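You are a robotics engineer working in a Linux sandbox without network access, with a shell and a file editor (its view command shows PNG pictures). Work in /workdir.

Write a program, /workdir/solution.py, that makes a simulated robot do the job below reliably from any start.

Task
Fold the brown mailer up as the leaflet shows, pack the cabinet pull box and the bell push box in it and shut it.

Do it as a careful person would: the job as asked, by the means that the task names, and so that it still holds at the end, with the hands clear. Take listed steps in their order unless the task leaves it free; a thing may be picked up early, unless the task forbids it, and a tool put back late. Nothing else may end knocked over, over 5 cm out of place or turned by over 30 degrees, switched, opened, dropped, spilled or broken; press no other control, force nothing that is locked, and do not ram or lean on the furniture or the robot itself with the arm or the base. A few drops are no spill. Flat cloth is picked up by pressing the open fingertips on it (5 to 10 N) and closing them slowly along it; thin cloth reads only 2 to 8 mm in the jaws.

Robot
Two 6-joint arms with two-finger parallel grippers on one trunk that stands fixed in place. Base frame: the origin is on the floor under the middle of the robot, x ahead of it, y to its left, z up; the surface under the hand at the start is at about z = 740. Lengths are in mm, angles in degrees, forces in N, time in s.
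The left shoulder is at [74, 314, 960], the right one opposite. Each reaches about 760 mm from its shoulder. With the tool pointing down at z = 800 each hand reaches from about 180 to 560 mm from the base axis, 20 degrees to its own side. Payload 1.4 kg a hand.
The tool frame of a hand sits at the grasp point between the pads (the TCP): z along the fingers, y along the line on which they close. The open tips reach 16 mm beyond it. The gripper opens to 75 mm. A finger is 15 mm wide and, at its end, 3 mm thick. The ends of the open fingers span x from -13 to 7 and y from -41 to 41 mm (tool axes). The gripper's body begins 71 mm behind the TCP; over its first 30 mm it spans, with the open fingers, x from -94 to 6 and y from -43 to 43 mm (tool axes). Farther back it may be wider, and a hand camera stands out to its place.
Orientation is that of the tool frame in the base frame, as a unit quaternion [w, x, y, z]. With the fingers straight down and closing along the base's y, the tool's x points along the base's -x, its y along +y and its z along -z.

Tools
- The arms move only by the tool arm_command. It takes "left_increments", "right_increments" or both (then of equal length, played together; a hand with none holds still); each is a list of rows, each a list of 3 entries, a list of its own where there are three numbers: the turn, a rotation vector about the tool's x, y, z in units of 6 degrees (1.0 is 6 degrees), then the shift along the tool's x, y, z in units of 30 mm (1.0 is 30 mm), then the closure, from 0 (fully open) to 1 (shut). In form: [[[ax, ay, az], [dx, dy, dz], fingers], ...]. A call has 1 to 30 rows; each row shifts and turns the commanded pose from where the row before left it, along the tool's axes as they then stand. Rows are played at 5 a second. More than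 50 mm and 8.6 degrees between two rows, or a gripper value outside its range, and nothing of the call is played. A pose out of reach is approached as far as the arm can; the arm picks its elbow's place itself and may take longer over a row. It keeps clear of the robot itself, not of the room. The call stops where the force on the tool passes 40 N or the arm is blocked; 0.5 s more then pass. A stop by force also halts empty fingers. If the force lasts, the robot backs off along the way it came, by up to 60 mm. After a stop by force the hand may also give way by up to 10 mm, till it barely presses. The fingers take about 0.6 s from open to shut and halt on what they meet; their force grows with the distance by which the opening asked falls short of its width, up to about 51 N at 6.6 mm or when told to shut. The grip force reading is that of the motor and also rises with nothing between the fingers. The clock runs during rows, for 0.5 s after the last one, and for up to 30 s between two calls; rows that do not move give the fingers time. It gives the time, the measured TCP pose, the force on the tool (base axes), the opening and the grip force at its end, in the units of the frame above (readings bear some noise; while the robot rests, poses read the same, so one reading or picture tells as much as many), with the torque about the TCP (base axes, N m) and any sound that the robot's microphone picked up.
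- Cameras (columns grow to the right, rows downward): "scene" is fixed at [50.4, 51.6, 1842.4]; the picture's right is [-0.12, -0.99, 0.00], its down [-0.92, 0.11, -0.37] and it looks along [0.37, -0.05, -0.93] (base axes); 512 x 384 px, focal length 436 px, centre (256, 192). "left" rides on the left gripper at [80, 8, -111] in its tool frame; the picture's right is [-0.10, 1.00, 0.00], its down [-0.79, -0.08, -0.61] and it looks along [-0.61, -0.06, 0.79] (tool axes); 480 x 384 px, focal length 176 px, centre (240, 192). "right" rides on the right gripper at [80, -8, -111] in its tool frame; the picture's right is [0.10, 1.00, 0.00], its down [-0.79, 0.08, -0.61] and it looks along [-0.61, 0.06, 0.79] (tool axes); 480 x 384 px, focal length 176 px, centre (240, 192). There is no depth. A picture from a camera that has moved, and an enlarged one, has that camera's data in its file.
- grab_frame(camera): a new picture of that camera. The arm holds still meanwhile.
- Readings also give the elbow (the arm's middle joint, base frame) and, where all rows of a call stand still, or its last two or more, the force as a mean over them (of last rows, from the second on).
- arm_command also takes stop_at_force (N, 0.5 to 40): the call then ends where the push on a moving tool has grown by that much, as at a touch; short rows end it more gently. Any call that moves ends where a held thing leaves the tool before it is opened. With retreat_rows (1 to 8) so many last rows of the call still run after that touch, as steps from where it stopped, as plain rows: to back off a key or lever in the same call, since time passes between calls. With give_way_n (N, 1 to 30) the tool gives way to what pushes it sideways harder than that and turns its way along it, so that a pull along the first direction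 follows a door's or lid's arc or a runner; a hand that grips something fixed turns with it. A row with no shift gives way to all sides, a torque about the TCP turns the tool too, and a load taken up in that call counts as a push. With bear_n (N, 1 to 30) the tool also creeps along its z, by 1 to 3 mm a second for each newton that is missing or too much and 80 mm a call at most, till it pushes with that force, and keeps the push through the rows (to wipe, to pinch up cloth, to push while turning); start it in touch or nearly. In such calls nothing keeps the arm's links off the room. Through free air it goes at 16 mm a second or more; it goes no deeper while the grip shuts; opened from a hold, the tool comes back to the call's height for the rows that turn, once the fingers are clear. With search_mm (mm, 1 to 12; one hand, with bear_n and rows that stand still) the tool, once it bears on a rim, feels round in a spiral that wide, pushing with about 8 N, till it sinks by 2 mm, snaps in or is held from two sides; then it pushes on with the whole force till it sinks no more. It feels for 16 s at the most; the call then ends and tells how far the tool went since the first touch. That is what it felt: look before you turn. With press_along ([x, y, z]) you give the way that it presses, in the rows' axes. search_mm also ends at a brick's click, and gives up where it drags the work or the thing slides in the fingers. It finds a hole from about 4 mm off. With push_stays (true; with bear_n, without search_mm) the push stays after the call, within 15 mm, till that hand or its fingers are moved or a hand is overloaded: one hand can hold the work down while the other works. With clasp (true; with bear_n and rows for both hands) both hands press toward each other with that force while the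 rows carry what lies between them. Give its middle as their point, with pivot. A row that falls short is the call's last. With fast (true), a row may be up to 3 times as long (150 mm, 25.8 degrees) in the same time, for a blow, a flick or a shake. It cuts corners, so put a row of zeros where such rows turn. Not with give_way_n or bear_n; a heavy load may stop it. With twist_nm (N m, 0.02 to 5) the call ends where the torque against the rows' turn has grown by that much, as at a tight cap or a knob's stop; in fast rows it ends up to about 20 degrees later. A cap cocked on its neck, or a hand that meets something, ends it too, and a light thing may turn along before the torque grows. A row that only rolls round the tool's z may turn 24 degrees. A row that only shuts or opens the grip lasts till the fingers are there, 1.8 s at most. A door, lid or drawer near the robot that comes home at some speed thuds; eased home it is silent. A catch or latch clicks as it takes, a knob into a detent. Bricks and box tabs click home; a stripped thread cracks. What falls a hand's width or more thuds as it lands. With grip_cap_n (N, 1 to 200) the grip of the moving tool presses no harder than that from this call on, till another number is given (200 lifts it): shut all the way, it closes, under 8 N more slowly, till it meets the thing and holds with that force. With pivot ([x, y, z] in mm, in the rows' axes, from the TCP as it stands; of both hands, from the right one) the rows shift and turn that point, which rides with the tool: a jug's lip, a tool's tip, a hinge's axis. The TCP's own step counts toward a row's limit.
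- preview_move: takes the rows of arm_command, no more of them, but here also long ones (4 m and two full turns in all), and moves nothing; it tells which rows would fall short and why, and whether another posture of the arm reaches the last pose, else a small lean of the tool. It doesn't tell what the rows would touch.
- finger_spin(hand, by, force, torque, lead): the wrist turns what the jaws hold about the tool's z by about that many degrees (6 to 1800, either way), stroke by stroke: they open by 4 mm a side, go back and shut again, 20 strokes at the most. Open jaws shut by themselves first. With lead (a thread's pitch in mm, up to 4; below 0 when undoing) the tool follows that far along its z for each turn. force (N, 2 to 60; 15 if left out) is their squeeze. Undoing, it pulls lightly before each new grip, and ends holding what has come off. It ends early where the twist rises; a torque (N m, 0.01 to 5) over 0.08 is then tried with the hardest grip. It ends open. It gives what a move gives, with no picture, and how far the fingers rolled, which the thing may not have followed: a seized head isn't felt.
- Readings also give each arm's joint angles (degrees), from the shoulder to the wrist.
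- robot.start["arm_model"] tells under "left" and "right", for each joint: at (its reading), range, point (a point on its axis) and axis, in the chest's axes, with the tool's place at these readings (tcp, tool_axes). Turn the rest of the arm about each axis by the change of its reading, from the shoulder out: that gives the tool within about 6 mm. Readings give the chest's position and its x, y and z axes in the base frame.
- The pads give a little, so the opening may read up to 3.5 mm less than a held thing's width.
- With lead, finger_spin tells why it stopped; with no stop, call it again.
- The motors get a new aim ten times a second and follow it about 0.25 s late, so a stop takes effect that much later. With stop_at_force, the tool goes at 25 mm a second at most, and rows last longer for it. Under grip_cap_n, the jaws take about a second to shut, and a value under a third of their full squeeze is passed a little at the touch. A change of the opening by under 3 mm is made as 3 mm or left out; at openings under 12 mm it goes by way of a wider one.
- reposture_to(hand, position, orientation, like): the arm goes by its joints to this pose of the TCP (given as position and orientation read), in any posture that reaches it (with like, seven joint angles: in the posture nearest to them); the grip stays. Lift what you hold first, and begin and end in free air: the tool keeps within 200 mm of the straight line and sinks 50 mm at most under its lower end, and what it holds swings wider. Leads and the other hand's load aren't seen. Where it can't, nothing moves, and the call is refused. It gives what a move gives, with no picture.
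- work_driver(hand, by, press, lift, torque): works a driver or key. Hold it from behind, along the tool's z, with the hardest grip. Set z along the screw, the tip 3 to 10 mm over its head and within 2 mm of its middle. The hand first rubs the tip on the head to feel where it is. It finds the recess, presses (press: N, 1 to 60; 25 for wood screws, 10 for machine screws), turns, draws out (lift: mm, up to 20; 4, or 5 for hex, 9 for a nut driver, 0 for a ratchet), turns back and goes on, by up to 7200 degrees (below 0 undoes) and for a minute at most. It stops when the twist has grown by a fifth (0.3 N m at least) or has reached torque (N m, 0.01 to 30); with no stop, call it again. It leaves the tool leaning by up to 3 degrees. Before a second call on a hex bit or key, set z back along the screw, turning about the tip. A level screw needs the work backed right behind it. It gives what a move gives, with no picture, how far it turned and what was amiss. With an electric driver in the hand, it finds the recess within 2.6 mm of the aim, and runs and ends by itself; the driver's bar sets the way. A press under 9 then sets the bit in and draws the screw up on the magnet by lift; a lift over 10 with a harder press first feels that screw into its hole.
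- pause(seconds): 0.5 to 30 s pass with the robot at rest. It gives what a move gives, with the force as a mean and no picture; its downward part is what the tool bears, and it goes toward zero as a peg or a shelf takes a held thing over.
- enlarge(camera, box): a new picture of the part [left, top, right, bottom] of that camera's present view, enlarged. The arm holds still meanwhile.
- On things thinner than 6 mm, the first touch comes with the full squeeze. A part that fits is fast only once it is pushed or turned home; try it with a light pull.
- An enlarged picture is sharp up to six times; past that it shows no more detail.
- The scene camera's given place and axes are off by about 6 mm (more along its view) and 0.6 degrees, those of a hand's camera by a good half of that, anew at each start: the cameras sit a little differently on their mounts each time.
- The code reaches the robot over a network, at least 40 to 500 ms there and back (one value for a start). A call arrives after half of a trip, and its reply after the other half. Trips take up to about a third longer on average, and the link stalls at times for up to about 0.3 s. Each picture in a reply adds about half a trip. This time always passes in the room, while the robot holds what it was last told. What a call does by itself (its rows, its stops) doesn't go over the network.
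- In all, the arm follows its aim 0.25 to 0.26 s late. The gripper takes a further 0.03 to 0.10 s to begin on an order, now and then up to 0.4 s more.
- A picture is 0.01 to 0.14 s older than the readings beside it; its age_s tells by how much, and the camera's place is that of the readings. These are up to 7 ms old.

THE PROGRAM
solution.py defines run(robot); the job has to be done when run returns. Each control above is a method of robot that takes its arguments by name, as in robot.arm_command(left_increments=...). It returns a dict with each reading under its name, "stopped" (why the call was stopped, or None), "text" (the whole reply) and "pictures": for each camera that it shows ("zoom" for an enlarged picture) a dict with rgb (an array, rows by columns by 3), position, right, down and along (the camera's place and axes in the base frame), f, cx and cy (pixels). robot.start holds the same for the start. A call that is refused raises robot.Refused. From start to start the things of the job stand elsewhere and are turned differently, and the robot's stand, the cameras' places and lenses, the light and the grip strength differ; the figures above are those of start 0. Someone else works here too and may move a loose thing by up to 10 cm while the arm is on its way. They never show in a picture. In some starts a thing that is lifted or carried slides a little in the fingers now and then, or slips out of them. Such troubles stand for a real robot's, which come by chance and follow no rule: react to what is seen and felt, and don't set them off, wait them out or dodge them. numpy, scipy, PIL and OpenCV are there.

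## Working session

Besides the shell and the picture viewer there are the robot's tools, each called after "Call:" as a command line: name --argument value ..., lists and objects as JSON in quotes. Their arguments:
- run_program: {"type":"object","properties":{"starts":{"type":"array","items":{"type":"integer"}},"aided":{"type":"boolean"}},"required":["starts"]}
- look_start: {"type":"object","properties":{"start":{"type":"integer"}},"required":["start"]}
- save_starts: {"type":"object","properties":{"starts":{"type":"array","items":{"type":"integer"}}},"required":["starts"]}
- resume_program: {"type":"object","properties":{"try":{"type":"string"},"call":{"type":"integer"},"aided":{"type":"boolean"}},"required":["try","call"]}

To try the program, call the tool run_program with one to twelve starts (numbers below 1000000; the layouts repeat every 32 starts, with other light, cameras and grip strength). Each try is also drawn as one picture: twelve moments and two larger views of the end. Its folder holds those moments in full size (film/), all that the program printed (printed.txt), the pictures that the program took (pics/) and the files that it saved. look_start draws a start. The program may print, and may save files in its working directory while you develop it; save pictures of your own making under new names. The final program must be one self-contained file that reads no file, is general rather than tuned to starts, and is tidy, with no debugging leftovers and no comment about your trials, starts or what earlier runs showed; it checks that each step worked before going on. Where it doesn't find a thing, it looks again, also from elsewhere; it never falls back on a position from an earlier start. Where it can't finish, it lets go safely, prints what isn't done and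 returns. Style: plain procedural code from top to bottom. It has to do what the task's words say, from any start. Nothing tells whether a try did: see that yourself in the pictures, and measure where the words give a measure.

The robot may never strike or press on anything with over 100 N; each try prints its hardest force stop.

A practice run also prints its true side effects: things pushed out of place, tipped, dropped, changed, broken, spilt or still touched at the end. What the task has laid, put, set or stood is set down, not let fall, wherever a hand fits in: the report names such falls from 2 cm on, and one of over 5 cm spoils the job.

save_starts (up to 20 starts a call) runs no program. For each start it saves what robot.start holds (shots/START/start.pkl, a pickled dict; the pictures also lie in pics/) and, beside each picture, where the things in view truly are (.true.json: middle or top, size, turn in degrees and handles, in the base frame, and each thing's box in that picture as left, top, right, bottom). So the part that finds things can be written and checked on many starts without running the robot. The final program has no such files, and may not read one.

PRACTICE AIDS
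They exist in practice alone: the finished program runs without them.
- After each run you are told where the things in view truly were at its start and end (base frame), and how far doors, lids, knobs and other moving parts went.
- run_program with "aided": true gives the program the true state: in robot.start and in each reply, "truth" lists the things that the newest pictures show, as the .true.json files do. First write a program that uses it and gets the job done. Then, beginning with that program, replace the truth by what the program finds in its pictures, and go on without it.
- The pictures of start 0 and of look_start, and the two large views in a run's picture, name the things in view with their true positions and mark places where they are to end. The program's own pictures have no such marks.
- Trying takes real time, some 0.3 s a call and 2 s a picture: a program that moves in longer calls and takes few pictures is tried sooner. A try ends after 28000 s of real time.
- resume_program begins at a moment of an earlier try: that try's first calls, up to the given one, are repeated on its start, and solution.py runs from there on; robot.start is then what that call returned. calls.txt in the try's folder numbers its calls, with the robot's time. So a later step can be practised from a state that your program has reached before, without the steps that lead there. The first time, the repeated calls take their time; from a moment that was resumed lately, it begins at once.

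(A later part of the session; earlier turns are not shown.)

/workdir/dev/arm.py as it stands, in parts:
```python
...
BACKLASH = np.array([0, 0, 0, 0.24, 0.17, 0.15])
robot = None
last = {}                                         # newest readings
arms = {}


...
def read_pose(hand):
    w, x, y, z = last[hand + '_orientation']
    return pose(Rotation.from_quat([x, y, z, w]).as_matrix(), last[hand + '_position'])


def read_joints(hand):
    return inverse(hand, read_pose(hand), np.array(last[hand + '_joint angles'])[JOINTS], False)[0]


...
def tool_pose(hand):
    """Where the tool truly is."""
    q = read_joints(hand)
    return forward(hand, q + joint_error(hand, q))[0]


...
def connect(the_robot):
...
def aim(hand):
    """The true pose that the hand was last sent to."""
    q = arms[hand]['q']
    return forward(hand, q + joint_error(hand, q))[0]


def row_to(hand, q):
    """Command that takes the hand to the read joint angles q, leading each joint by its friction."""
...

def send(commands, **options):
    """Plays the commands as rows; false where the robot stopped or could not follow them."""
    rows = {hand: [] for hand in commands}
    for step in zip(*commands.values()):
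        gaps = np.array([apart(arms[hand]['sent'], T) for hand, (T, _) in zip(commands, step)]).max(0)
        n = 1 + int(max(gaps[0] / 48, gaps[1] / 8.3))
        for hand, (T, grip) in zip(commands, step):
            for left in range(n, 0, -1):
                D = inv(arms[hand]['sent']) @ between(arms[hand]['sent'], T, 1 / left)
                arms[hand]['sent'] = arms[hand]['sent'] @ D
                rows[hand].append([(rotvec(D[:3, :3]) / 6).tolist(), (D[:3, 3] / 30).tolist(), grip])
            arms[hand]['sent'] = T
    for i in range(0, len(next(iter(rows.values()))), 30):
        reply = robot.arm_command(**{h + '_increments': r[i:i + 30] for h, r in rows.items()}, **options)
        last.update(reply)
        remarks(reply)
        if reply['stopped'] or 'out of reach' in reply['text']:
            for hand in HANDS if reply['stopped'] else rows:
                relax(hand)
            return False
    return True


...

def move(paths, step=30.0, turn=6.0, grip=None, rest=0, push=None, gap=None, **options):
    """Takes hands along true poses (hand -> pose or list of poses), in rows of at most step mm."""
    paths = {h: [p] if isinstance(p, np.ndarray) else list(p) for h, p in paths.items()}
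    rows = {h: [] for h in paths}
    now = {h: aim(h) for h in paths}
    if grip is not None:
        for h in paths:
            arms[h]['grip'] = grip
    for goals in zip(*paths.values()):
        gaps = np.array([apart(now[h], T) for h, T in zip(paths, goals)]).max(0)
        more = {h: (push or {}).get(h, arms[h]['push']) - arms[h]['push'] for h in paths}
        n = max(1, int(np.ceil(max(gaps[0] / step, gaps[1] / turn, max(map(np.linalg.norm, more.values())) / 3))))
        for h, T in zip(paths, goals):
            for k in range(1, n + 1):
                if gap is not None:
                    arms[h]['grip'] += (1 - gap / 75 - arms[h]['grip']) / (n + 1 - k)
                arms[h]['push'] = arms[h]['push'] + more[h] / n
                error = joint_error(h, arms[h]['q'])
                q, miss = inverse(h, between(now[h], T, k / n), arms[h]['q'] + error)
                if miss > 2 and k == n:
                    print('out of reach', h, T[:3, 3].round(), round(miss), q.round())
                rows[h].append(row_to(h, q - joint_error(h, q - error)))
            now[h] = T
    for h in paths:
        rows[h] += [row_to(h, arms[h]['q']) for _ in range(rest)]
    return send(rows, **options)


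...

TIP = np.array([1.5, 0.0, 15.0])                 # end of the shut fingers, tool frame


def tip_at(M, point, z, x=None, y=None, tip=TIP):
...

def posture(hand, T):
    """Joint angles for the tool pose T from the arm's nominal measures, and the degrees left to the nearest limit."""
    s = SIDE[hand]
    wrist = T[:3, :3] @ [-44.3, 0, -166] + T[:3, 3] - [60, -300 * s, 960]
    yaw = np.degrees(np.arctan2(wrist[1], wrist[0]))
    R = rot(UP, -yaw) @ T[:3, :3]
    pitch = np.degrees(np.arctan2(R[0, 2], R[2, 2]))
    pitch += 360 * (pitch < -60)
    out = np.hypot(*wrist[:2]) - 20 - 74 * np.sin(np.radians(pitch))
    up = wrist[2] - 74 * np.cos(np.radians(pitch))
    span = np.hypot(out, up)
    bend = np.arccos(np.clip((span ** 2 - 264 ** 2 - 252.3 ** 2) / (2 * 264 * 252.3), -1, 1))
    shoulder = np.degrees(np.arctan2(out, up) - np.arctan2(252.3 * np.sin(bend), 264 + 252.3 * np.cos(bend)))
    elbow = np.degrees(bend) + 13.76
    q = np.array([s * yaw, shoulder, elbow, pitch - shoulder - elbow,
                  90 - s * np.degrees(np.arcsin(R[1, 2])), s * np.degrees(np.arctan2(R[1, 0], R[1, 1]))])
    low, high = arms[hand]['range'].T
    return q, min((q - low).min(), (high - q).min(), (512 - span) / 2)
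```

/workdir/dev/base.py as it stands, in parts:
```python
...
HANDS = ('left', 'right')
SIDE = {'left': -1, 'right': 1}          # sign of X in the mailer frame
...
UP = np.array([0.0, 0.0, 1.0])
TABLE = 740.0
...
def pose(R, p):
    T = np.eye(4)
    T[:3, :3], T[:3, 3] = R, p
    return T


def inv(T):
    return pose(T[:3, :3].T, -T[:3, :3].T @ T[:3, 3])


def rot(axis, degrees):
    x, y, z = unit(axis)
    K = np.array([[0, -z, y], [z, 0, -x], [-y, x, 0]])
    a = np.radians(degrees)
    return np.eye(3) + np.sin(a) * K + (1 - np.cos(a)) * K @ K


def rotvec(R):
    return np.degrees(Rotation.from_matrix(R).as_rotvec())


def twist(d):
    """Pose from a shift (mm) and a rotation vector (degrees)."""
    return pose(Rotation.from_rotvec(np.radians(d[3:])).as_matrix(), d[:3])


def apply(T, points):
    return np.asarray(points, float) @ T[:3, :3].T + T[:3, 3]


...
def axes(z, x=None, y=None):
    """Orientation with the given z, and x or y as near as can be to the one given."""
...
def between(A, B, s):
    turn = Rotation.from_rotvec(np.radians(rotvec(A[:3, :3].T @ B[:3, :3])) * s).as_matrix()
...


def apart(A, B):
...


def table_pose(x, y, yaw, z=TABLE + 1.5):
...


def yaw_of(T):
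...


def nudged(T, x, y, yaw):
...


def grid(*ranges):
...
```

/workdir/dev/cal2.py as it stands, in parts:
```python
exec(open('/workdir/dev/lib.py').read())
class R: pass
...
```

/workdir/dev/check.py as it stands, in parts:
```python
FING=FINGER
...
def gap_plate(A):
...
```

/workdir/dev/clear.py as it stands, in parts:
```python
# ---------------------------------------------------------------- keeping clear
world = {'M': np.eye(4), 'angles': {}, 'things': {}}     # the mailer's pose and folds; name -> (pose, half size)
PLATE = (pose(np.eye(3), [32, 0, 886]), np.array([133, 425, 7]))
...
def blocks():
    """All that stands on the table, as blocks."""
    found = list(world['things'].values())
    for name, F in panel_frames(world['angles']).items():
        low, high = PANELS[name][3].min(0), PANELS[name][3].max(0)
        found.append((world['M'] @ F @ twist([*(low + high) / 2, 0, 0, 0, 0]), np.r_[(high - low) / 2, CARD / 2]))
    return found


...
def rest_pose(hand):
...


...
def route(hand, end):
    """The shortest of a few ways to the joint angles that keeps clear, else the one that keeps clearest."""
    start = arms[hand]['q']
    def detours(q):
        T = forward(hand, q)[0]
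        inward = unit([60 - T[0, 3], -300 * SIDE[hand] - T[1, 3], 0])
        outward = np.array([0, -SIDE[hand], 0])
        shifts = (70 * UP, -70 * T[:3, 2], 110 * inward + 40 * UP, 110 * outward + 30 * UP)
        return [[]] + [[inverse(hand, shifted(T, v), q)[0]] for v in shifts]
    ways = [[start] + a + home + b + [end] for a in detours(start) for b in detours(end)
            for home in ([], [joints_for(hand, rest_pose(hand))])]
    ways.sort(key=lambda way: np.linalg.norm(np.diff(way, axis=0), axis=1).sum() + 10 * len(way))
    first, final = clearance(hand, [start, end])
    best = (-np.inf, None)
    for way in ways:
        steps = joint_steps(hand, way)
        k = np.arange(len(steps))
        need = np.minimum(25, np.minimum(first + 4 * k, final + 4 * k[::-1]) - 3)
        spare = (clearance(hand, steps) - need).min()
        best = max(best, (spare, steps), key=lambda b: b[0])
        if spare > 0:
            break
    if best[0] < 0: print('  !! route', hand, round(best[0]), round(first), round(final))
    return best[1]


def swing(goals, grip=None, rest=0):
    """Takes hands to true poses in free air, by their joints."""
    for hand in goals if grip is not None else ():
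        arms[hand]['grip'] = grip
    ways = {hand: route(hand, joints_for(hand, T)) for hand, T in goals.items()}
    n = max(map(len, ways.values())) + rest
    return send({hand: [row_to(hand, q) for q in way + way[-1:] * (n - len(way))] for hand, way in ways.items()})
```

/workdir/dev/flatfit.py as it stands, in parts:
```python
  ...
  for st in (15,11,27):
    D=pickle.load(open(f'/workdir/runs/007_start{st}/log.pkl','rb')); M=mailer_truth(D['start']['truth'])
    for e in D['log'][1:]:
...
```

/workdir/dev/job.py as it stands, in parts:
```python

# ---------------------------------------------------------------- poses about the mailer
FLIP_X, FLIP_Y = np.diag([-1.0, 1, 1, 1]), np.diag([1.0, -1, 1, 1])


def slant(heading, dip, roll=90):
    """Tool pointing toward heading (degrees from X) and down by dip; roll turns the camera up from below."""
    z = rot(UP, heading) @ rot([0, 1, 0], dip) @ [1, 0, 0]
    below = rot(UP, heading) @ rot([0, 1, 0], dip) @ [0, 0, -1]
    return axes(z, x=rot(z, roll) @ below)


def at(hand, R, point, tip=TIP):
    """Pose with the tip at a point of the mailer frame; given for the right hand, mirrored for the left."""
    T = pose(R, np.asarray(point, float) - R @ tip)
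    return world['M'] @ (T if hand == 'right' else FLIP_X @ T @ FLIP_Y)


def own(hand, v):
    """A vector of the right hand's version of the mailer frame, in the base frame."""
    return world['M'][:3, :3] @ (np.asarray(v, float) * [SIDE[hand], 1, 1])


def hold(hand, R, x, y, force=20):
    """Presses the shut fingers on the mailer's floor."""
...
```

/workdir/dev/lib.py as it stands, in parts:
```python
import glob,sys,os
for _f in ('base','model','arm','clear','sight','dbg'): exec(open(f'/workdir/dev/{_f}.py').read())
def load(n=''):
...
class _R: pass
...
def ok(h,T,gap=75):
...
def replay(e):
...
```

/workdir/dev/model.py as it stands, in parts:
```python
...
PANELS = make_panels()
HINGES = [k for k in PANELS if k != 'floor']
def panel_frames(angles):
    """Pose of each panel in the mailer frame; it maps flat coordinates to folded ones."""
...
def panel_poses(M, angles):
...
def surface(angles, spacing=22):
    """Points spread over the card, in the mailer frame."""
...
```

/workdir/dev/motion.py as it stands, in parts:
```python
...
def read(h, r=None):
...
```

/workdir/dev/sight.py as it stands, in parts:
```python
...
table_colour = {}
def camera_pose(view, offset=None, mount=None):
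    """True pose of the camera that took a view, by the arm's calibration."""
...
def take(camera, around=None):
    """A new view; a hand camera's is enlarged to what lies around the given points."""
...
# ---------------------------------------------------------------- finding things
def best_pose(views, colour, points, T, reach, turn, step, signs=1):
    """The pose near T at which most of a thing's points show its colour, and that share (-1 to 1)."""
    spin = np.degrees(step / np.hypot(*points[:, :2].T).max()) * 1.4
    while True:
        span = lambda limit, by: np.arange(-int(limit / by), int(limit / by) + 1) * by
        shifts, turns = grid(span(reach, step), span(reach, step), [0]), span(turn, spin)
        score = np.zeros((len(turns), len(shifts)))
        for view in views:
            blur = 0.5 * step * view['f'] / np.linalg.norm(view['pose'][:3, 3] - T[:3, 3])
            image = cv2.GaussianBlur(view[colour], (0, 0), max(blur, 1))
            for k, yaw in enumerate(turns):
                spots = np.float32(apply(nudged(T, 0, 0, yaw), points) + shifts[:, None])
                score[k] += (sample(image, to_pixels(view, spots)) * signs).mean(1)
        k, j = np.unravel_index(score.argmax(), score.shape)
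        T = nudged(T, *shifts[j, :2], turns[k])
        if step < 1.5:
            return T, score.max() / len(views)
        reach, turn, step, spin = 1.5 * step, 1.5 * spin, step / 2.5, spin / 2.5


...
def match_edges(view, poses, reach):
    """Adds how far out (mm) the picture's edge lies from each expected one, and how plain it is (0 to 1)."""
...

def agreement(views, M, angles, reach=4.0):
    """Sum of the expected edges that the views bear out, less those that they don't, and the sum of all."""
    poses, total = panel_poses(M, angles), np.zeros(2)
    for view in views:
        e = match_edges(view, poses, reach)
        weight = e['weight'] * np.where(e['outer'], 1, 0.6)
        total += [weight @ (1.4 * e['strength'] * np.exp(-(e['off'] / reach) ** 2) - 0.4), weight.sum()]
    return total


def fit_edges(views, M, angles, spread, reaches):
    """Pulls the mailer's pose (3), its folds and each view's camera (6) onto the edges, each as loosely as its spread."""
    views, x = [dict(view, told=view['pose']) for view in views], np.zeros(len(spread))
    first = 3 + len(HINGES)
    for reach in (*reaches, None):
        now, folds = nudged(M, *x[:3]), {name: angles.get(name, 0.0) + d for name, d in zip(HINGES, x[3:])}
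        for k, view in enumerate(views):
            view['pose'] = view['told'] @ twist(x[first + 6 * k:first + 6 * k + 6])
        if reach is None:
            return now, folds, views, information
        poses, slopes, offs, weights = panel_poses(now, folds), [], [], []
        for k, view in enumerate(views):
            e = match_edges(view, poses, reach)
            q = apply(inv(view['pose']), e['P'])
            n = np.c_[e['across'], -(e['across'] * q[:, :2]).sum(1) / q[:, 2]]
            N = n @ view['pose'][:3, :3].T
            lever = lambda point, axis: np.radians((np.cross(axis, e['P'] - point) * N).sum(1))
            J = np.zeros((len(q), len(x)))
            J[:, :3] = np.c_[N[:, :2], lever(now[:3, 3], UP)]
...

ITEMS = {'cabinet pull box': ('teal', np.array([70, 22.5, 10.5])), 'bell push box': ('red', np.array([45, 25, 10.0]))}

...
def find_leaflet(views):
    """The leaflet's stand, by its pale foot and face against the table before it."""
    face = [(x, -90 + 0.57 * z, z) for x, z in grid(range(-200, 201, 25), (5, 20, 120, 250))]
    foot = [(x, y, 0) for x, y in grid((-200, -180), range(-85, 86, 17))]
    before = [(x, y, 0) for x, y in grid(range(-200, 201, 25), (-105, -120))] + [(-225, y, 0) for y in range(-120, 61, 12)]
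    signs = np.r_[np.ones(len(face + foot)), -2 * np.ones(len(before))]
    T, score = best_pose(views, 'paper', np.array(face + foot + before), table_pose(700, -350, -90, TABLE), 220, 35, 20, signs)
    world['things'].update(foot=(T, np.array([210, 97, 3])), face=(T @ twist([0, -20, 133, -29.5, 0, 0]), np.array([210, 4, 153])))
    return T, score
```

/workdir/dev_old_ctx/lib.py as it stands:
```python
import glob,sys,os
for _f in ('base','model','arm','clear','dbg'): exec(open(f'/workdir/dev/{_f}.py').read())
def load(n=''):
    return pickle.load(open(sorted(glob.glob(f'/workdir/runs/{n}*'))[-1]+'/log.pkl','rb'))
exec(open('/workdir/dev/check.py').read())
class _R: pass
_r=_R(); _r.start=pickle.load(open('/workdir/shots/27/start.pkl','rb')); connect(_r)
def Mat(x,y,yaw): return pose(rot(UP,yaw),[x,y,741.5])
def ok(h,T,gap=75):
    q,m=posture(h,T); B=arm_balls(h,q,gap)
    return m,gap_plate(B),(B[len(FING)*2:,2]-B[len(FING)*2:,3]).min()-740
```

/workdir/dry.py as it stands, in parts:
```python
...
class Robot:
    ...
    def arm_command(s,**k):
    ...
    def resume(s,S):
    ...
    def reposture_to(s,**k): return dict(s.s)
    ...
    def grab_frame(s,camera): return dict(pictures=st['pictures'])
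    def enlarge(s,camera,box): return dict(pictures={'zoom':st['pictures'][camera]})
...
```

```bash
cd /workdir && python3 - <<'E'
s=open('dev/arm.py').read()
a=s.index('def send('); b=s.index('def move(')
s=s[:a]+'''def send(commands, again=True, **options):
    """Plays (pose, closure) commands as rows; raises Hitch where a hand meets something or loses its load."""
    rows = {hand: [] for hand in commands}
    for step in zip(*commands.values()):
        gaps = np.array([apart(arms[hand]['sent'], T) for hand, (T, _) in zip(commands, step)]).max(0)
        n = 1 + int(max(gaps[0] / 48, gaps[1] / 8.3))
        for hand, (T, grip) in zip(commands, step):
            for left in range(n, 0, -1):
                D = inv(arms[hand]['sent']) @ between(arms[hand]['sent'], T, 1 / left)
                arms[hand]['sent'] = arms[hand]['sent'] @ D
                rows[hand].append([(rotvec(D[:3, :3]) / 6).tolist(), (D[:3, 3] / 30).tolist(), grip])
            arms[hand]['sent'] = T
    for i in range(0, len(next(iter(rows.values()))), 30):
        reply = robot.arm_command(**{h + '_increments': r[i:i + 30] for h, r in rows.items()}, **options)
        last.update(reply)
        sounds.append(reply.get('heard') or '')
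        remarks(reply)
        if reply['stopped']:
            if again and 'left the tool' in reply['stopped'] and not any(len(arms[h]['load']) for h in HANDS):
                for hand in HANDS:
                    stay(hand)
                return send({h: [row_to(h, arms[h]['q'])] * 3 for h in HANDS}, False, **options)
            for hand in HANDS:
                relax(hand)
            raise Hitch(reply['stopped'])
        if 'out of reach' in reply['text']:
            for hand in rows:
                relax(hand)
            return


def stay(hand):
    """Makes the place where the hand is its commanded one."""
    arms[hand]['sent'] = read_pose(hand)
    try:
        last.update(robot.reposture_to(hand=hand, position=last[hand + '_position'], orientation=last[hand + '_orientation']))
    except robot.Refused as why:
        print('The', hand, 'hand keeps its command:', why)


def relax(hand):
    arms[hand].update(q=read_joints(hand), trim=np.zeros(6), way=np.zeros(6), lean=np.zeros(6), push=np.zeros(3))
    stay(hand)


'''+s[b:]
s=s.replace("arms = {}\n","""sounds = []
arms = {}


class Hitch(Exception):
    \"\"\"A step went amiss; it is tried again after a new look.\"\"\"


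class Unfinished(Exception):
    \"\"\"A step can't be done.\"\"\"
""")
s=s.replace("""                if miss > 2 and k == n:
                    print('out of reach', h, T[:3, 3].round(), round(miss), q.round())
""","""                dbg(miss > 2 and k == n, '!! out of reach', h, T[:3, 3].round(), round(miss), q.round())
""")
s=s.replace("    return send(rows, **options)","    send(rows, **options)")
a=s.index("TIP = np.array"); b=s.index("def posture")
s=s[:a]+s[b:]
s=s.replace("robot = None\n","TIP = np.array([1.5, 0.0, 15.0])                  # end of the shut fingers, tool frame\nrobot = None\n")
open('dev/arm.py','w').write(s)

s=open('dev/clear.py').read()
s=s.replace("    if best[0] < 0: print('  !! route', hand, round(best[0]), round(first), round(final))\n","    dbg(best[0] < -2, '!! route', hand, round(best[0]), round(first), round(final))\n")
s=s.replace("    return send({hand: [row_to","    send({hand: [row_to")
s=s.replace("""    start = arms[hand]['q']
    def detours""","""    start = arms[hand]['q']
    if np.abs(end - start).max() < 1:
        return [end]

    def detours""")
s=s.replace("world = {'M': np.eye(4), 'angles': {}, 'things': {}}     # the mailer's pose and folds; name -> (pose, half size)",
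"folds = dict.fromkeys(HINGES, 0.0)                # degrees, as last seen or as a step should have left them\nthings = {}                                       # name -> (pose, half size)\nworld = {'M': table_pose(420, 60, -90)}           # the mailer's pose, and the places chosen for it")
s=s.replace("world['things']","things").replace("world['angles']","folds")
s+='''

# ---------------------------------------------------------------- poses about the mailer
FLIP_X, FLIP_Y = np.diag([-1.0, 1, 1, 1]), np.diag([1.0, -1, 1, 1])


def slant(heading, dip, roll=90):
    """Tool pointing toward heading (degrees from X) and down by dip; roll turns the camera up from below."""
    z = rot(UP, heading) @ rot([0, 1, 0], dip) @ [1, 0, 0]
    below = rot(UP, heading) @ rot([0, 1, 0], dip) @ [0, 0, -1]
    return axes(z, x=rot(z, roll) @ below)


def at(hand, R, point, tip=TIP, frame=None):
    """Pose with the tip at a point of the mailer frame; given for the right hand, mirrored for the left."""
    T = pose(R, np.asarray(point, float) - R @ tip)
    return (world['M'] if frame is None else frame) @ (T if hand == 'right' else FLIP_X @ T @ FLIP_Y)


def own(hand, v):
    """A vector of the right hand's version of the mailer frame, in the base frame."""
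    return world['M'][:3, :3] @ (np.asarray(v, float) * [SIDE[hand], 1, 1])
'''
open('dev/clear.py','w').write(s)

s=open('dev/sight.py').read()
s=s[:s.index("ITEMS = {")]
s=s.replace("now, folds = nudged","now, bent = nudged").replace("return now, folds, views","return now, bent, views").replace("panel_poses(now, folds)","panel_poses(now, bent)")
a=s.index("def agreement"); b=s.index("def fit_edges")
s=s[:a]+'''def agreement(views, M, angles, reach=4.0):
    """For each panel, its expected edges that the views bear out less those that they don't, and all of them."""
    poses, total = panel_poses(M, angles), np.zeros((2, len(PANELS)))
    for view in views:
        e = match_edges(view, poses, reach)
        weight = e['weight'] * np.where(e['outer'], 1, 0.6)
        met = 1.4 * e['strength'] * np.exp(-(e['off'] / reach) ** 2) - 0.4
        total += [np.bincount(e['panel'], w, len(PANELS)) for w in (weight * met, weight)]
    return total


'''+s[b:]
s=s.replace("""            image = cv2.GaussianBlur(view[colour], (0, 0), max(blur, 1))""","""            image = cv2.GaussianBlur(np.maximum(view[colour], -doubt), (0, 0), max(blur, 1))""").replace("step, signs=1):","step, signs=1, doubt=1.0):")
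s+='''FOLD_RANGE = {'front': (-4, 150), 'back': (-4, 150), 'lid': (-12, 100), 'flap': (-4, 120), 'ear': (-60, 176),
              'wing': (-12, 176), 'outer': (-4, 100), 'top': (-4, 120), 'inner': (-4, 120)}


def refine(views, M, angles, reaches):
    loose = [1.5 if abs(angles[name]) < 3 else 8 for name in HINGES]
    spread = np.r_[20, 20, 10, loose, [1, 1, 1, 0.2, 0.2, 0.2] * len(views)]
    return fit_edges(views, M, angles, spread, reaches)[:3]


def fit_mailer(views, M, angles):
    """The pose and folds that suit the views best, with the edges they explain; folds that don't suit are sought anew."""
    M, angles, fitted = refine(views, M, angles, (12, 8, 5, 4))
    for _ in range(3):
        changed, (met, expected) = False, agreement(fitted, M, angles)
        for k, name in enumerate(HINGES, 1):
            if met[k] < 0.6 * expected[k] + 2:
                tried = np.arange(*FOLD_RANGE[name.split()[-1]], 3.0 if name in ('back', 'lid') else 5.0)
                scores = [agreement(fitted, M, {**angles, name: a}, 5)[0].sum() for a in (*tried, angles[name])]
                if max(scores) > scores[-1] + 4:
                    angles[name], changed = tried[np.argmax(scores)], True
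                    met, expected = agreement(fitted, M, angles)
        if not changed:
            break
        M, angles, fitted = refine(views, M, angles, (8, 5, 4, 3))
    met, expected = agreement(fitted, M, angles).sum(1)
    return met, met / max(expected, 60), M, angles


def around(M, margin=45):
    """Points that frame the mailer with room to spare."""
    points = np.vstack([surface(folds, 40), surface({name: a / 2 for name, a in folds.items() if a < 80} | {
        name: a for name, a in folds.items() if a >= 80}, 40)])
    return (apply(M, points)[:, None] + margin * np.vstack([np.eye(3), -np.eye(3)[:2]])).reshape(-1, 3)


def look_pose(hand, heading=145, height=245):
    x, y = np.clip(apply(world['M'], surface(folds).mean(0))[:2], [380, -80], [520, 200])
    return at(hand, slant(heading, 63, 0), [*-160 * rot(UP, heading)[:2, 0], height], frame=table_pose(x, y, -90))


def look(hands=HANDS):
    """Finds the mailer's pose and folds anew with the cameras of the free hands."""
    for heading, margin in ((145, 45), (160, 160), (125, 400)):
        swing({hand: look_pose(hand, heading) for hand in hands}, grip=0, rest=2)
        views = [take(hand, around(world['M'], margin)) for hand in hands]
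        best = fit_mailer(views, world['M'], folds)
        if best[1] < 0.62:
            wide = margin > 200
            M = best_pose(views, 'card', surface(folds), world['M'], 300 if wide else 130, 180 if wide else 40, 24 if wide else 14)[0]
            best = max(best, fit_mailer(views, M, folds), key=lambda fit: fit[0])
        compare(best, views)
        if best[1] > 0.5:
            world['M'] = best[2]
            folds.update(best[3])
            override()
            return views
    raise Unfinished("the mailer can't be made out")


def glance(hand):
    """Makes sure, from where the hand is, that the mailer has not been moved."""
    views = [take(hand)]
    M, angles, fitted = refine(views, world['M'], folds, (8, 5, 4))
    met, expected = agreement(fitted, M, angles).sum(1)
    dbg(met < 0.5 * expected or apart(M, world['M'])[0] > 4, 'glance', hand, round(met), round(expected), np.round(apart(M, world['M']), 1))
    if expected > 25 and (met < 0.25 * expected or apart(M, world['M'])[0] > 8):
        raise Hitch('the mailer has been moved')


def calibrate():
    """Finds the arms' joint offsets and their cameras' mounts from views of the flat blank; true if they agree."""
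    frame, views = table_pose(420, np.clip(world['M'][1, 3] - 40, 0, 80), -90), []
    for hand in HANDS:
        for *turn, point in ((90, 40, -90, (0, -90, 220)), (90, 60, 0, (-100, 0, 110)), (210, 40, 0, (0, 0, 110)),
                             (180, 20, 45, (130, -90, 220)), (120, 40, 90, (130, -30, 110)), (120, 80, 90, (0, 0, 220)),
                             (145, 63, 0, (130, -80, 245))):
            swing({hand: at(hand, slant(*turn), point, frame=frame)}, grip=0, rest=2)
            views.append(take(hand))
        swing({hand: rest_pose(hand)})
    return solve_calibration(views)


def solve_calibration(views):
    spread = np.r_[[1e-3] * (3 + len(HINGES)), 30, 30, 30, 6, 6, 6]
    for reaches in ((50, 35, 22, 14, 9, 6, 4, 3), (14, 9, 6, 4, 3), (6, 4, 3)):
        M, sightings = world['M'], []
        for view in views:
            view['pose'] = camera_pose(view)
            _, _, fitted, information = fit_edges([view], M, {}, spread, reaches)
            met, expected = agreement(fitted, M, {}).sum(1)
            if met > max(35, 0.6 * expected):
                doubt = 4 * np.linalg.inv(information[-6:, -6:]) + np.diag([0.7] * 3 + [0.15] * 3) ** 2
                sightings.append((view, inv(fitted[0]['pose']) @ inv(M @ inv(M)) @ M, np.linalg.inv(np.linalg.cholesky(doubt))))

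        def misses(x):
            found = [x / np.r_[([2] * 6 + [3] * 3 + [0.3] * 3) * 2, 40, 40, 10]]
            for view, blank, weight in sightings:
                own_part = x[12 * HANDS.index(view['camera']):]
                D = blank @ inv(nudged(M, *x[24:])) @ camera_pose(view, own_part[:6], own_part[6:12])
                found.append(weight @ np.r_[D[:3, 3], rotvec(D[:3, :3])])
            return np.concatenate(found)
        x = np.r_[[*(v for hand in HANDS for v in (*arms[hand]['offset'], *arms[hand]['mount']))], 0, 0, 0]
        result = least_squares(misses, x, loss='soft_l1', f_scale=2.0, max_nfev=25)
        for hand, part in zip(HANDS, (result.x[:12], result.x[12:24])):
            arms[hand].update(offset=part[:6], mount=part[6:])
        world['M'] = nudged(M, *result.x[24:])
    for view in views:
        view['pose'] = camera_pose(view)
    worst = np.sqrt((result.fun[27:].reshape(-1, 6) ** 2).mean(1))
    counts = [sum(view['camera'] == hand and miss < 3 for (view, _, _), miss in zip(sightings, worst)) for hand in HANDS]
    dbg(True, 'calibration', counts, worst.round(1), [arms[h]['offset'] for h in HANDS])
    return min(counts) >= 5


def survey():
    """Wide views of the table from the scene camera and from both hands."""
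    swing({hand: rest_pose(hand) for hand in HANDS}, grip=0, rest=2)
    views = [take(camera) for camera in ('scene', *HANDS)]
    swing({hand: at(hand, slant(85, 68, 0), [270, -40, 250], frame=table_pose(420, 0, -90)) for hand in HANDS}, rest=2)
    return views + [take(hand) for hand in HANDS]


ITEMS = {'cabinet pull box': ('teal', np.array([70, 22.5, 10.5])), 'bell push box': ('red', np.array([45, 25, 10.0]))}


def fit_item(views, name, T, reach):
    """True if the views show the box within reach of T; its place is then noted."""
    colour, half = ITEMS[name]
    points = grid(np.linspace(-1, 1, 15), np.linspace(-1, 1, 7), [-0.6, 1]) * half
    T = best_pose(views, colour, points, T, reach, 90, min(20, reach / 8), doubt=0.0)[0]
    T, score = best_pose(views, colour, points, T, 12, 10, 3)
    dbg(score < 0.6, 'item', name, T[:3, 3].round(), round(score, 2), len(views))
    if score * len(views) > 0.45:
        things[name] = (T, half)
    return score * len(views) > 0.45


def find_item(name, views=None):
    for views in (views, None, None):
        if fit_item(views or survey() + look(), name, table_pose(480, 0, 0, TABLE + 10), 620):
            return
    raise Unfinished(f"the {name} can't be found")


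def find_leaflet(views):
    """Notes the leaflet's stand, found by its pale foot and face against the table before it."""
    face = [(x, -90 + 0.57 * z, z) for x, z in grid(range(-200, 201, 25), (5, 20, 120, 250))]
    foot = [(x, y, 0) for x, y in grid((-200, -180), range(-85, 86, 17))]
    before = [(x, y, 0) for x, y in grid(range(-200, 201, 25), (-105, -120))] + [(-225, y, 0) for y in range(-120, 61, 12)]
    signs = np.r_[np.ones(len(face + foot)), -2 * np.ones(len(before))]
    T, score = best_pose(views, 'paper', np.array(face + foot + before), table_pose(700, -330, -90, TABLE), 180, 35, 15, signs)
    dbg(True, 'leaflet', T[:2, 3].round(), round(yaw_of(T)), round(score, 2))
    things.update(foot=(T, np.array([210, 97, 3])), face=(T @ twist([0, -20, 133, -29.5, 0, 0]), np.array([210, 4, 153])))


def take_stock():
    """Calibrates the arms on the blank and finds all the things on the table."""
    for _ in range(3):
        views = survey()
        world['M'], score = best_pose(views, 'card', surface({}), table_pose(430, 60, 0), 320, 180, 24)
        find_leaflet(views)
        if score > 0.15 and calibrate():
            break
    else:
        raise Unfinished("the flat mailer can't be made out")
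    views = survey()[1:]
    find_leaflet(views)
    views += look()
    for name in ITEMS:
        find_item(name, views)
'''
s=s.replace("inv(fitted[0]['pose']) @ inv(M @ inv(M)) @ M","inv(fitted[0]['pose']) @ M")
open('dev/sight.py','w').write(s)
E
cat > dev/dbg.py <<'E'


# ---------------------------------------------------------------- development aids
import pickle, time
np.set_printoptions(precision=1, suppress=True, linewidth=200)
LOG = []
USE_TRUTH = False
QUIET = True
TRACE = open('trace.txt', 'w') if 'NO_TRACE' not in globals() else None
KEY = {'wall top': 'top', 'outer wall': 'outer', 'inner wall': 'inner', 'lid wing': 'wing', 'front wall': 'front', 'back wall': 'back', 'tuck flap': 'flap'}
def say(*a):
    print(*a, file=TRACE, flush=True)
def dbg(cond, *a):
    if cond: say('  ', *a)
def short(n):
    n = n.replace('brown mailer ', '')
    for a, b in KEY.items(): n = n.replace(a, b)
    return n
def true_angles(tr=None):
    return {short(t['name']): t['now'] for t in (tr or last.get('truth') or []) if 'now' in t}
def true_mailer(tr=None):
    m = [t for t in (tr or last.get('truth') or []) if t['name'] == 'brown mailer']
    return '%d,%d,%d,%d,%d' % (*m[0]['centre'], m[0]['yaw'], m[0]['tilt']) if m else ''
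ab = lambda k: ''.join(w[0] for w in k.split()).upper() if ' ' in k else k
def astr(A, skip=True):
    return ' '.join(f'{ab(k)}={v:.0f}' for k, v in sorted(A.items()) if abs(v) > 2.5 and not (skip and abs(v - 90) < 3.5))
def tstr():
    return str(true_mailer()) + ' ' + astr(true_angles(), False)
SEEN = {}
def picture(camera, box=None):
    r = robot.enlarge(camera=camera, box=box) if box is not None else robot.grab_frame(camera=camera)
    p = r['pictures']['zoom' if box is not None else camera]
    if 'truth' in r:
        last['truth'] = r['truth']
        if SEEN.get('t') != last['t']: SEEN.clear()
        SEEN.update({t['name']: t for t in r['truth']}, t=last['t'])
    LOG.append(dict(cam=camera, box=box, pic=dict(p, rgb=None), png=cv2.imencode('.jpg', p['rgb'][..., ::-1], [1, 97, cv2.IMWRITE_JPEG_SAMPLING_FACTOR, 0x111111])[1], n=robot.n, folds=dict(folds), world=dict(world), things=dict(things),
                    state={k: v for k, v in last.items() if k not in ('pictures', 'text', 'arm_model')}, cal={h: (a['offset'], a['mount']) for h, a in arms.items()}))
    return p
def seen():
    return [t for k, t in SEEN.items() if k != 't']
def compare(best, views):
    _, share, M, A = best
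    out = f'look #{len(LOG) - len(views)} {share:.2f} {M[0, 3]:.0f},{M[1, 3]:.0f},{yaw_of(M):.0f} {astr(A, False)}'
    if 'brown mailer' in SEEN:
        T = true_M(seen()); TA = true_angles(seen()); d = apart(T, M)
        bad = [f'{ab(k)}:{v:.0f}' for k, v in TA.items() if abs(v - A[k]) > (4 if k.split()[-1] not in ('top', 'inner') else 12)]
        if d[0] > 3 or d[1] > 1 or bad: out += f'  ## TRUE {true_mailer(seen())} d={d[0]:.0f} ' + ' '.join(bad)
    say(out)
def override():
    if USE_TRUTH and 'brown mailer' in SEEN:
        if apart(true_M(seen()), world['M'])[0] > 6: world['M'] = true_M(seen())
        folds.update({k: v for k, v in true_angles(seen()).items() if abs(v - folds[k]) > 6})
def save():
    pickle.dump(dict(log=LOG, start=START), open('log.pkl', 'wb'))
def show(h, tag='', tip=(1.5, 0, 15)):
    T = tool_pose(h); A = aim(h); Mi = inv(world['M'])
    want = apply(Mi @ A, tip); tip = apply(Mi @ T, tip); f = lambda v: ','.join(f'{x:.0f}' for x in v)
    say(f"    . {tag} {h[0]} tip={f(tip)} err={f(tip - want)} F={f(last[h + '_ft_force'])} g={last[h + '_finger_gap']:.0f} {true_mailer()} {astr(true_angles())}")
FLATC = {'front': (0, -94.7), 'back': (0, 95.2), 'lid': (0, 188.2), 'flap': (0, 278)}
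for _s, _k in (('left', -1), ('right', 1)):
    FLATC.update({_s + ' ' + n: (_k * x, y) for n, x, y in (('front ear', 122.5, -93.7), ('back ear', 122.5, 93.7), ('outer', 132, 0), ('top', 168.9, 0), ('inner', 205.1, 0), ('wing', 112, 189))})
def true_M(tr):
    F = panel_frames({**folds, **true_angles(tr)}); known = true_angles(tr)
    m = [t for t in tr if t['name'] == 'brown mailer'][0]
    A = [[0, 0, 0]]; B = [m['centre']]
    for t in tr:
        n = short(t['name'])
        if n in FLATC and PANELS[n][0] in ('floor', *known):
            A.append(apply(F[n], [*FLATC[n], 0])); B.append(t['centre'])
    A = np.array(A, float); B = np.array(B, float)
    f = lambda x: np.r_[(apply(table_pose(*x), A) - B)[:, :2].ravel(), (x[2] - m['yaw']) * 1.0]
    return table_pose(*least_squares(f, [*m['centre'][:2], m['yaw']], loss='soft_l1').x)
def remarks(reply):
    for line in reply['text'].split('\n'):
        if not line.startswith(('t:', 'left_', 'right_', 'chest', 'truth', 'stops so far')) and 'joints allow' not in line and line.strip():
            say('  >>', line[:200])
def where():
    for t in seen():
        if t['name'] in ITEMS:
            P = things.get(t['name'], [np.eye(4)])[0]
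            say('   ', t['name'][:4], 'true', t['centre'], t['yaw'], t.get('tilt'), 'in box', apply(inv(world['M']), t['centre']).round(), 'err', (P[:3, 3] - t['centre']).round(), round((yaw_of(P) - t['yaw'] + 90) % 180 - 90))

RESUME = None
class Counter:
    """Counts the calls, so that a checkpoint knows its call number."""
    def __init__(s, r, n=0): s.r = r; s.n = n; s.start = r.start; s.Refused = getattr(r, 'Refused', Exception); s.dry = hasattr(r, 'T') and isinstance(r.T, dict)
    def __getattr__(s, k):
        def f(*a, **kw):
            s.n += 1
            return getattr(s.r, k)(*a, **kw)
        return f
def mark(name):
    pickle.dump(dict(n=robot.n, arms=arms, last={k: v for k, v in last.items() if k != 'pictures'}, world=world, folds=folds, things=things, colour=table_colour, start=START, name=name), open(f'mark_{robot.n}.pkl', 'wb'))
    say(f'[{name} @{robot.n} t={last["t"]:.0f} cpu={time.process_time():.0f}]')
def begin(r):
    global robot, START
    if RESUME is None:
        START = dict(r.start, pictures={k: dict(p, rgb=None) for k, p in r.start['pictures'].items()})
        connect(Counter(r)); return None
    import base64
    S = pickle.loads(base64.b64decode(RESUME)); robot = Counter(r, S['n']); START = robot.start = S['start']
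    arms.update(S['arms']); last.update(S['last']); world.update(S['world']); folds.update(S['folds']); things.update(S['things']); table_colour.update(S['colour'])
    if robot.dry: r.resume(S)
    return S
E
cat > dev/e25.py <<'E'
def run(r):
    begin(r)
    try:
        take_stock(); where(); mark('stock')
    finally:
        save()
E
cat > b.sh <<'E'
#!/bin/bash
# b.sh exp.py [run call]
cd /workdir/dev; cat base.py model.py arm.py clear.py sight.py job.py dbg.py "$1" > ../solution.py
if [ -n "$2" ]; then f=$(ls -d /workdir/runs/${2}* | tail -1)/mark_$3.pkl; echo "RESUME = '$(base64 -w0 $f)'" >> ../solution.py; python3 -c "import pickle;print('$f',pickle.load(open('$f','rb'))['name'])"; fi
python3 -m py_compile ../solution.py
E
mv dev/job.py dev/job_old.py; touch dev/job.py
sed -i "s/^import glob,sys,os/import glob,sys,os\nNO_TRACE=1/" dev/lib.py
cat > t.py <<'E'
exec(open('/workdir/dev/lib.py').read())
import time
for st in (11,15,27):
    D=load(f'007_start{st}'); r=_R(); r.start=D['start']; connect(r); table_colour.clear()
    V=[replay(e) for e in D['log'][1:]]; V=V[0:14:2]+V[16:30:2]
    T=true_M(D['start']['truth']); world['M']=nudged(T,12,-10,2); t=time.time()
    print(solve_calibration(V),apart(world['M'],T),time.time()-t,[arms[h]['mount'] for h in HANDS])
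frame=table_pose(420,0,-90)
for *turn, point in ((90, 40, -90, (0, -90, 220)), (90, 60, 0, (-100, 0, 110)), (210, 40, 0, (0, 0, 110)),(180, 20, 45, (130, -90, 220)), (120, 40, 90, (130, -30, 110)), (120, 80, 90, (0, 0, 220)),(145, 63, 0, (130, -80, 245)),(85,68,0,(270,-40,250))):
    print([np.round(ok(h,at(h,slant(*turn),point,frame=table_pose(420,y,-90)))) for h in HANDS for y in (0,80)])
E
python3 t.py
```

```text
   calibration [np.int64(7), np.int64(7)] [0.7 0.5 0.3 1.1 0.5 1.1 0.8 1.1 0.9 0.6 0.8 0.6 0.7 0.5] [array([-0.2, -0.2,  0.3, -1.6, -0.4, -0.9]), array([-0.5, -0.3,  0.3, -0.6, -0.5, -0.7])]
True (np.float64(4.156324743494916), np.float64(0.380892483939867)) 3.7268028259277344 [array([ 2. , -3.9,  5.3,  0.1,  0.1,  0.1]), array([ 3.2,  2.4, -3. , -0.1,  0.2,  0. ])]
   calibration [np.int64(7), np.int64(7)] [0.7 0.5 0.3 0.6 0.5 1.3 0.5 0.7 0.9 0.4 1.  0.1 1.  0.9] [array([-1.6, -0.4,  1.1,  1.7, -2. , -4.2]), array([ 0.3,  0.2,  0.5,  0.8,  0. , -1.4])]
True (np.float64(8.69884155298404), np.float64(1.0507967155056694)) 3.5922887325286865 [array([-2. , -5.7, -1.5, -0.1, -0.3, -0.1]), array([ 0.6, -1.1, -5.9, -0. , -0.2, -0.2])]
   calibration [np.int64(7), np.int64(7)] [0.8 0.4 0.5 1.2 0.4 1.2 1.1 0.9 1.3 0.6 1.4 0.6 0.8 0.4] [array([-2.3, -0.4,  0.7, -0.1, -2.4,  1.6]), array([ 0. ,  0.1,  0.3, -1.9,  0. ,  2.6])]
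True (np.float64(5.38259792543621), np.float64(0.9522778088514715)) 3.2529520988464355 [array([-1.6, -1.5, -1.9, -0. , -0.2, -0.2]), array([-0.3,  0.8, -1.2,  0.4, -0. ,  0. ])]
[array([ 42.,  99., 180.]), array([ 45.,  99., 180.]), array([ 42.,  99., 180.]), array([ 35.,  99., 180.])]
[array([ 15.,  99., 163.]), array([ 45.,  99., 163.]), array([ 15.,  99., 163.]), array([-18.,  57., 155.])]
[array([ 20., 122., 111.]), array([  8., 130., 111.]), array([ 20., 122., 111.]), array([ 11.,  88., 111.])]
[array([ 18.,  97., 180.]), array([  1.,  97., 180.]), array([ 18.,  97., 180.]), array([ 24.,  97., 180.])]
[array([ 21.,  77., 137.]), array([ 20.,  77., 137.]), array([ 21.,  77., 137.]), array([ 27.,  77., 137.])]
[array([ 14., 172., 180.]), array([ 19., 227., 180.]), array([ 14., 172., 180.]), array([ -4.,  91., 180.])]
[array([ 33., 166., 180.]), array([ 29., 166., 180.]), array([ 33., 166., 180.]), array([ 35., 166., 180.])]
[array([ 29., 188., 180.]), array([ 29., 188., 180.]), array([ 29., 188., 180.]), array([ 27., 188., 180.])]
```

```bash
cd /workdir && cat > t.py <<'E'
exec(open('/workdir/dev/lib.py').read())
import time
np.set_printoptions(precision=2)
spread = np.r_[[1e-3] * (3 + len(HINGES)), 30, 30, 30, 6, 6, 6]
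for st in (11,15,27):
  for sel in (slice(0,None,2),slice(1,None,2),slice(None)):
    D=load(f'007_start{st}'); r=_R(); r.start=D['start']; connect(r); table_colour.clear()
    A=[replay(e) for e in D['log'][1:]]; V=A[sel]
    T=true_M(D['start']['truth']); world['M']=nudged(T,12,-10,2); t=time.time()
    dbg=lambda *a:0
    solve_calibration(V); E=[]
    for v in A:
        v['pose']=camera_pose(v); f=fit_edges([v],world['M'],{},spread,(8,5,4,3))[2][0]
        tip=inv(arms[v['camera']]['camera'])@np.r_[TIP,1]
        E.append((v['pose']@tip-f['pose']@tip)[:3])
    print(st,len(V),(world['M']-T)[:2,3],round(yaw_of(world['M'])-yaw_of(T),2),'tip rms',np.sqrt((np.array(E)**2).mean(0)),'max',np.abs(E).max(0),arms['left']['offset'],arms['right']['offset'])
E
python3 t.py
```

```text
11 16 [ 4.64 -2.97] -0.4 tip rms [0.82 1.11 0.86] max [1.57 2.08 1.99] [-0.14  0.04 -0.12 -1.5  -0.41 -0.77] [-0.82 -0.31  0.37 -0.56 -0.58 -0.98]
11 16 [ 3.81 -2.57] -0.52 tip rms [0.97 0.96 0.84] max [2.37 2.13 2.18] [-0.02 -0.17  0.59 -1.9  -0.22 -0.74] [-0.6  -0.43  0.5  -0.65 -0.56 -0.71]
11 32 [ 4.22 -2.82] -0.45 tip rms [0.8  0.97 0.74] max [1.74 1.94 1.69] [-0.11 -0.13  0.3  -1.73 -0.37 -0.78] [-0.71 -0.31  0.41 -0.61 -0.56 -0.86]
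15 16 [-7.91  2.76] 0.92 tip rms [1.03 1.06 1.05] max [2.37 3.41 2.46] [-1.53 -0.25  0.82  1.82 -1.98 -4.25] [ 0.28  0.19  0.46  0.77  0.07 -1.2 ]
15 16 [-7.76  2.03] 0.83 tip rms [1.03 1.06 1.07] max [2.16 2.64 2.87] [-1.35 -0.45  1.26  1.61 -1.84 -4.12] [ 0.39 -0.07  0.77  0.59  0.14 -1.15]
15 32 [-8.1   2.27] 0.81 tip rms [0.85 0.93 0.96] max [1.84 2.73 2.46] [-1.44 -0.35  1.04  1.72 -1.96 -4.24] [ 0.34  0.06  0.6   0.76  0.08 -1.1 ]
27 16 [4.9  2.28] 0.81 tip rms [1.06 1.33 1.11] max [2.12 2.68 3.3 ] [-2.24 -0.11  0.23  0.1  -2.35  1.55] [-0.15 -0.11  0.44 -1.94  0.01  2.54]
27 16 [3.23 1.42] 0.57 tip rms [1.12 1.16 1.28] max [2.53 2.74 2.95] [-1.81 -0.43  1.01 -0.32 -2.18  1.79] [ 0.16 -0.81  1.26 -2.12  0.21  2.98]
27 32 [4.35 2.6 ] 0.77 tip rms [0.97 1.19 1.02] max [1.77 2.34 2.65] [-2.15 -0.24  0.68 -0.2  -2.3   1.63] [ 0.08 -0.33  0.61 -1.94  0.13  2.74]
```

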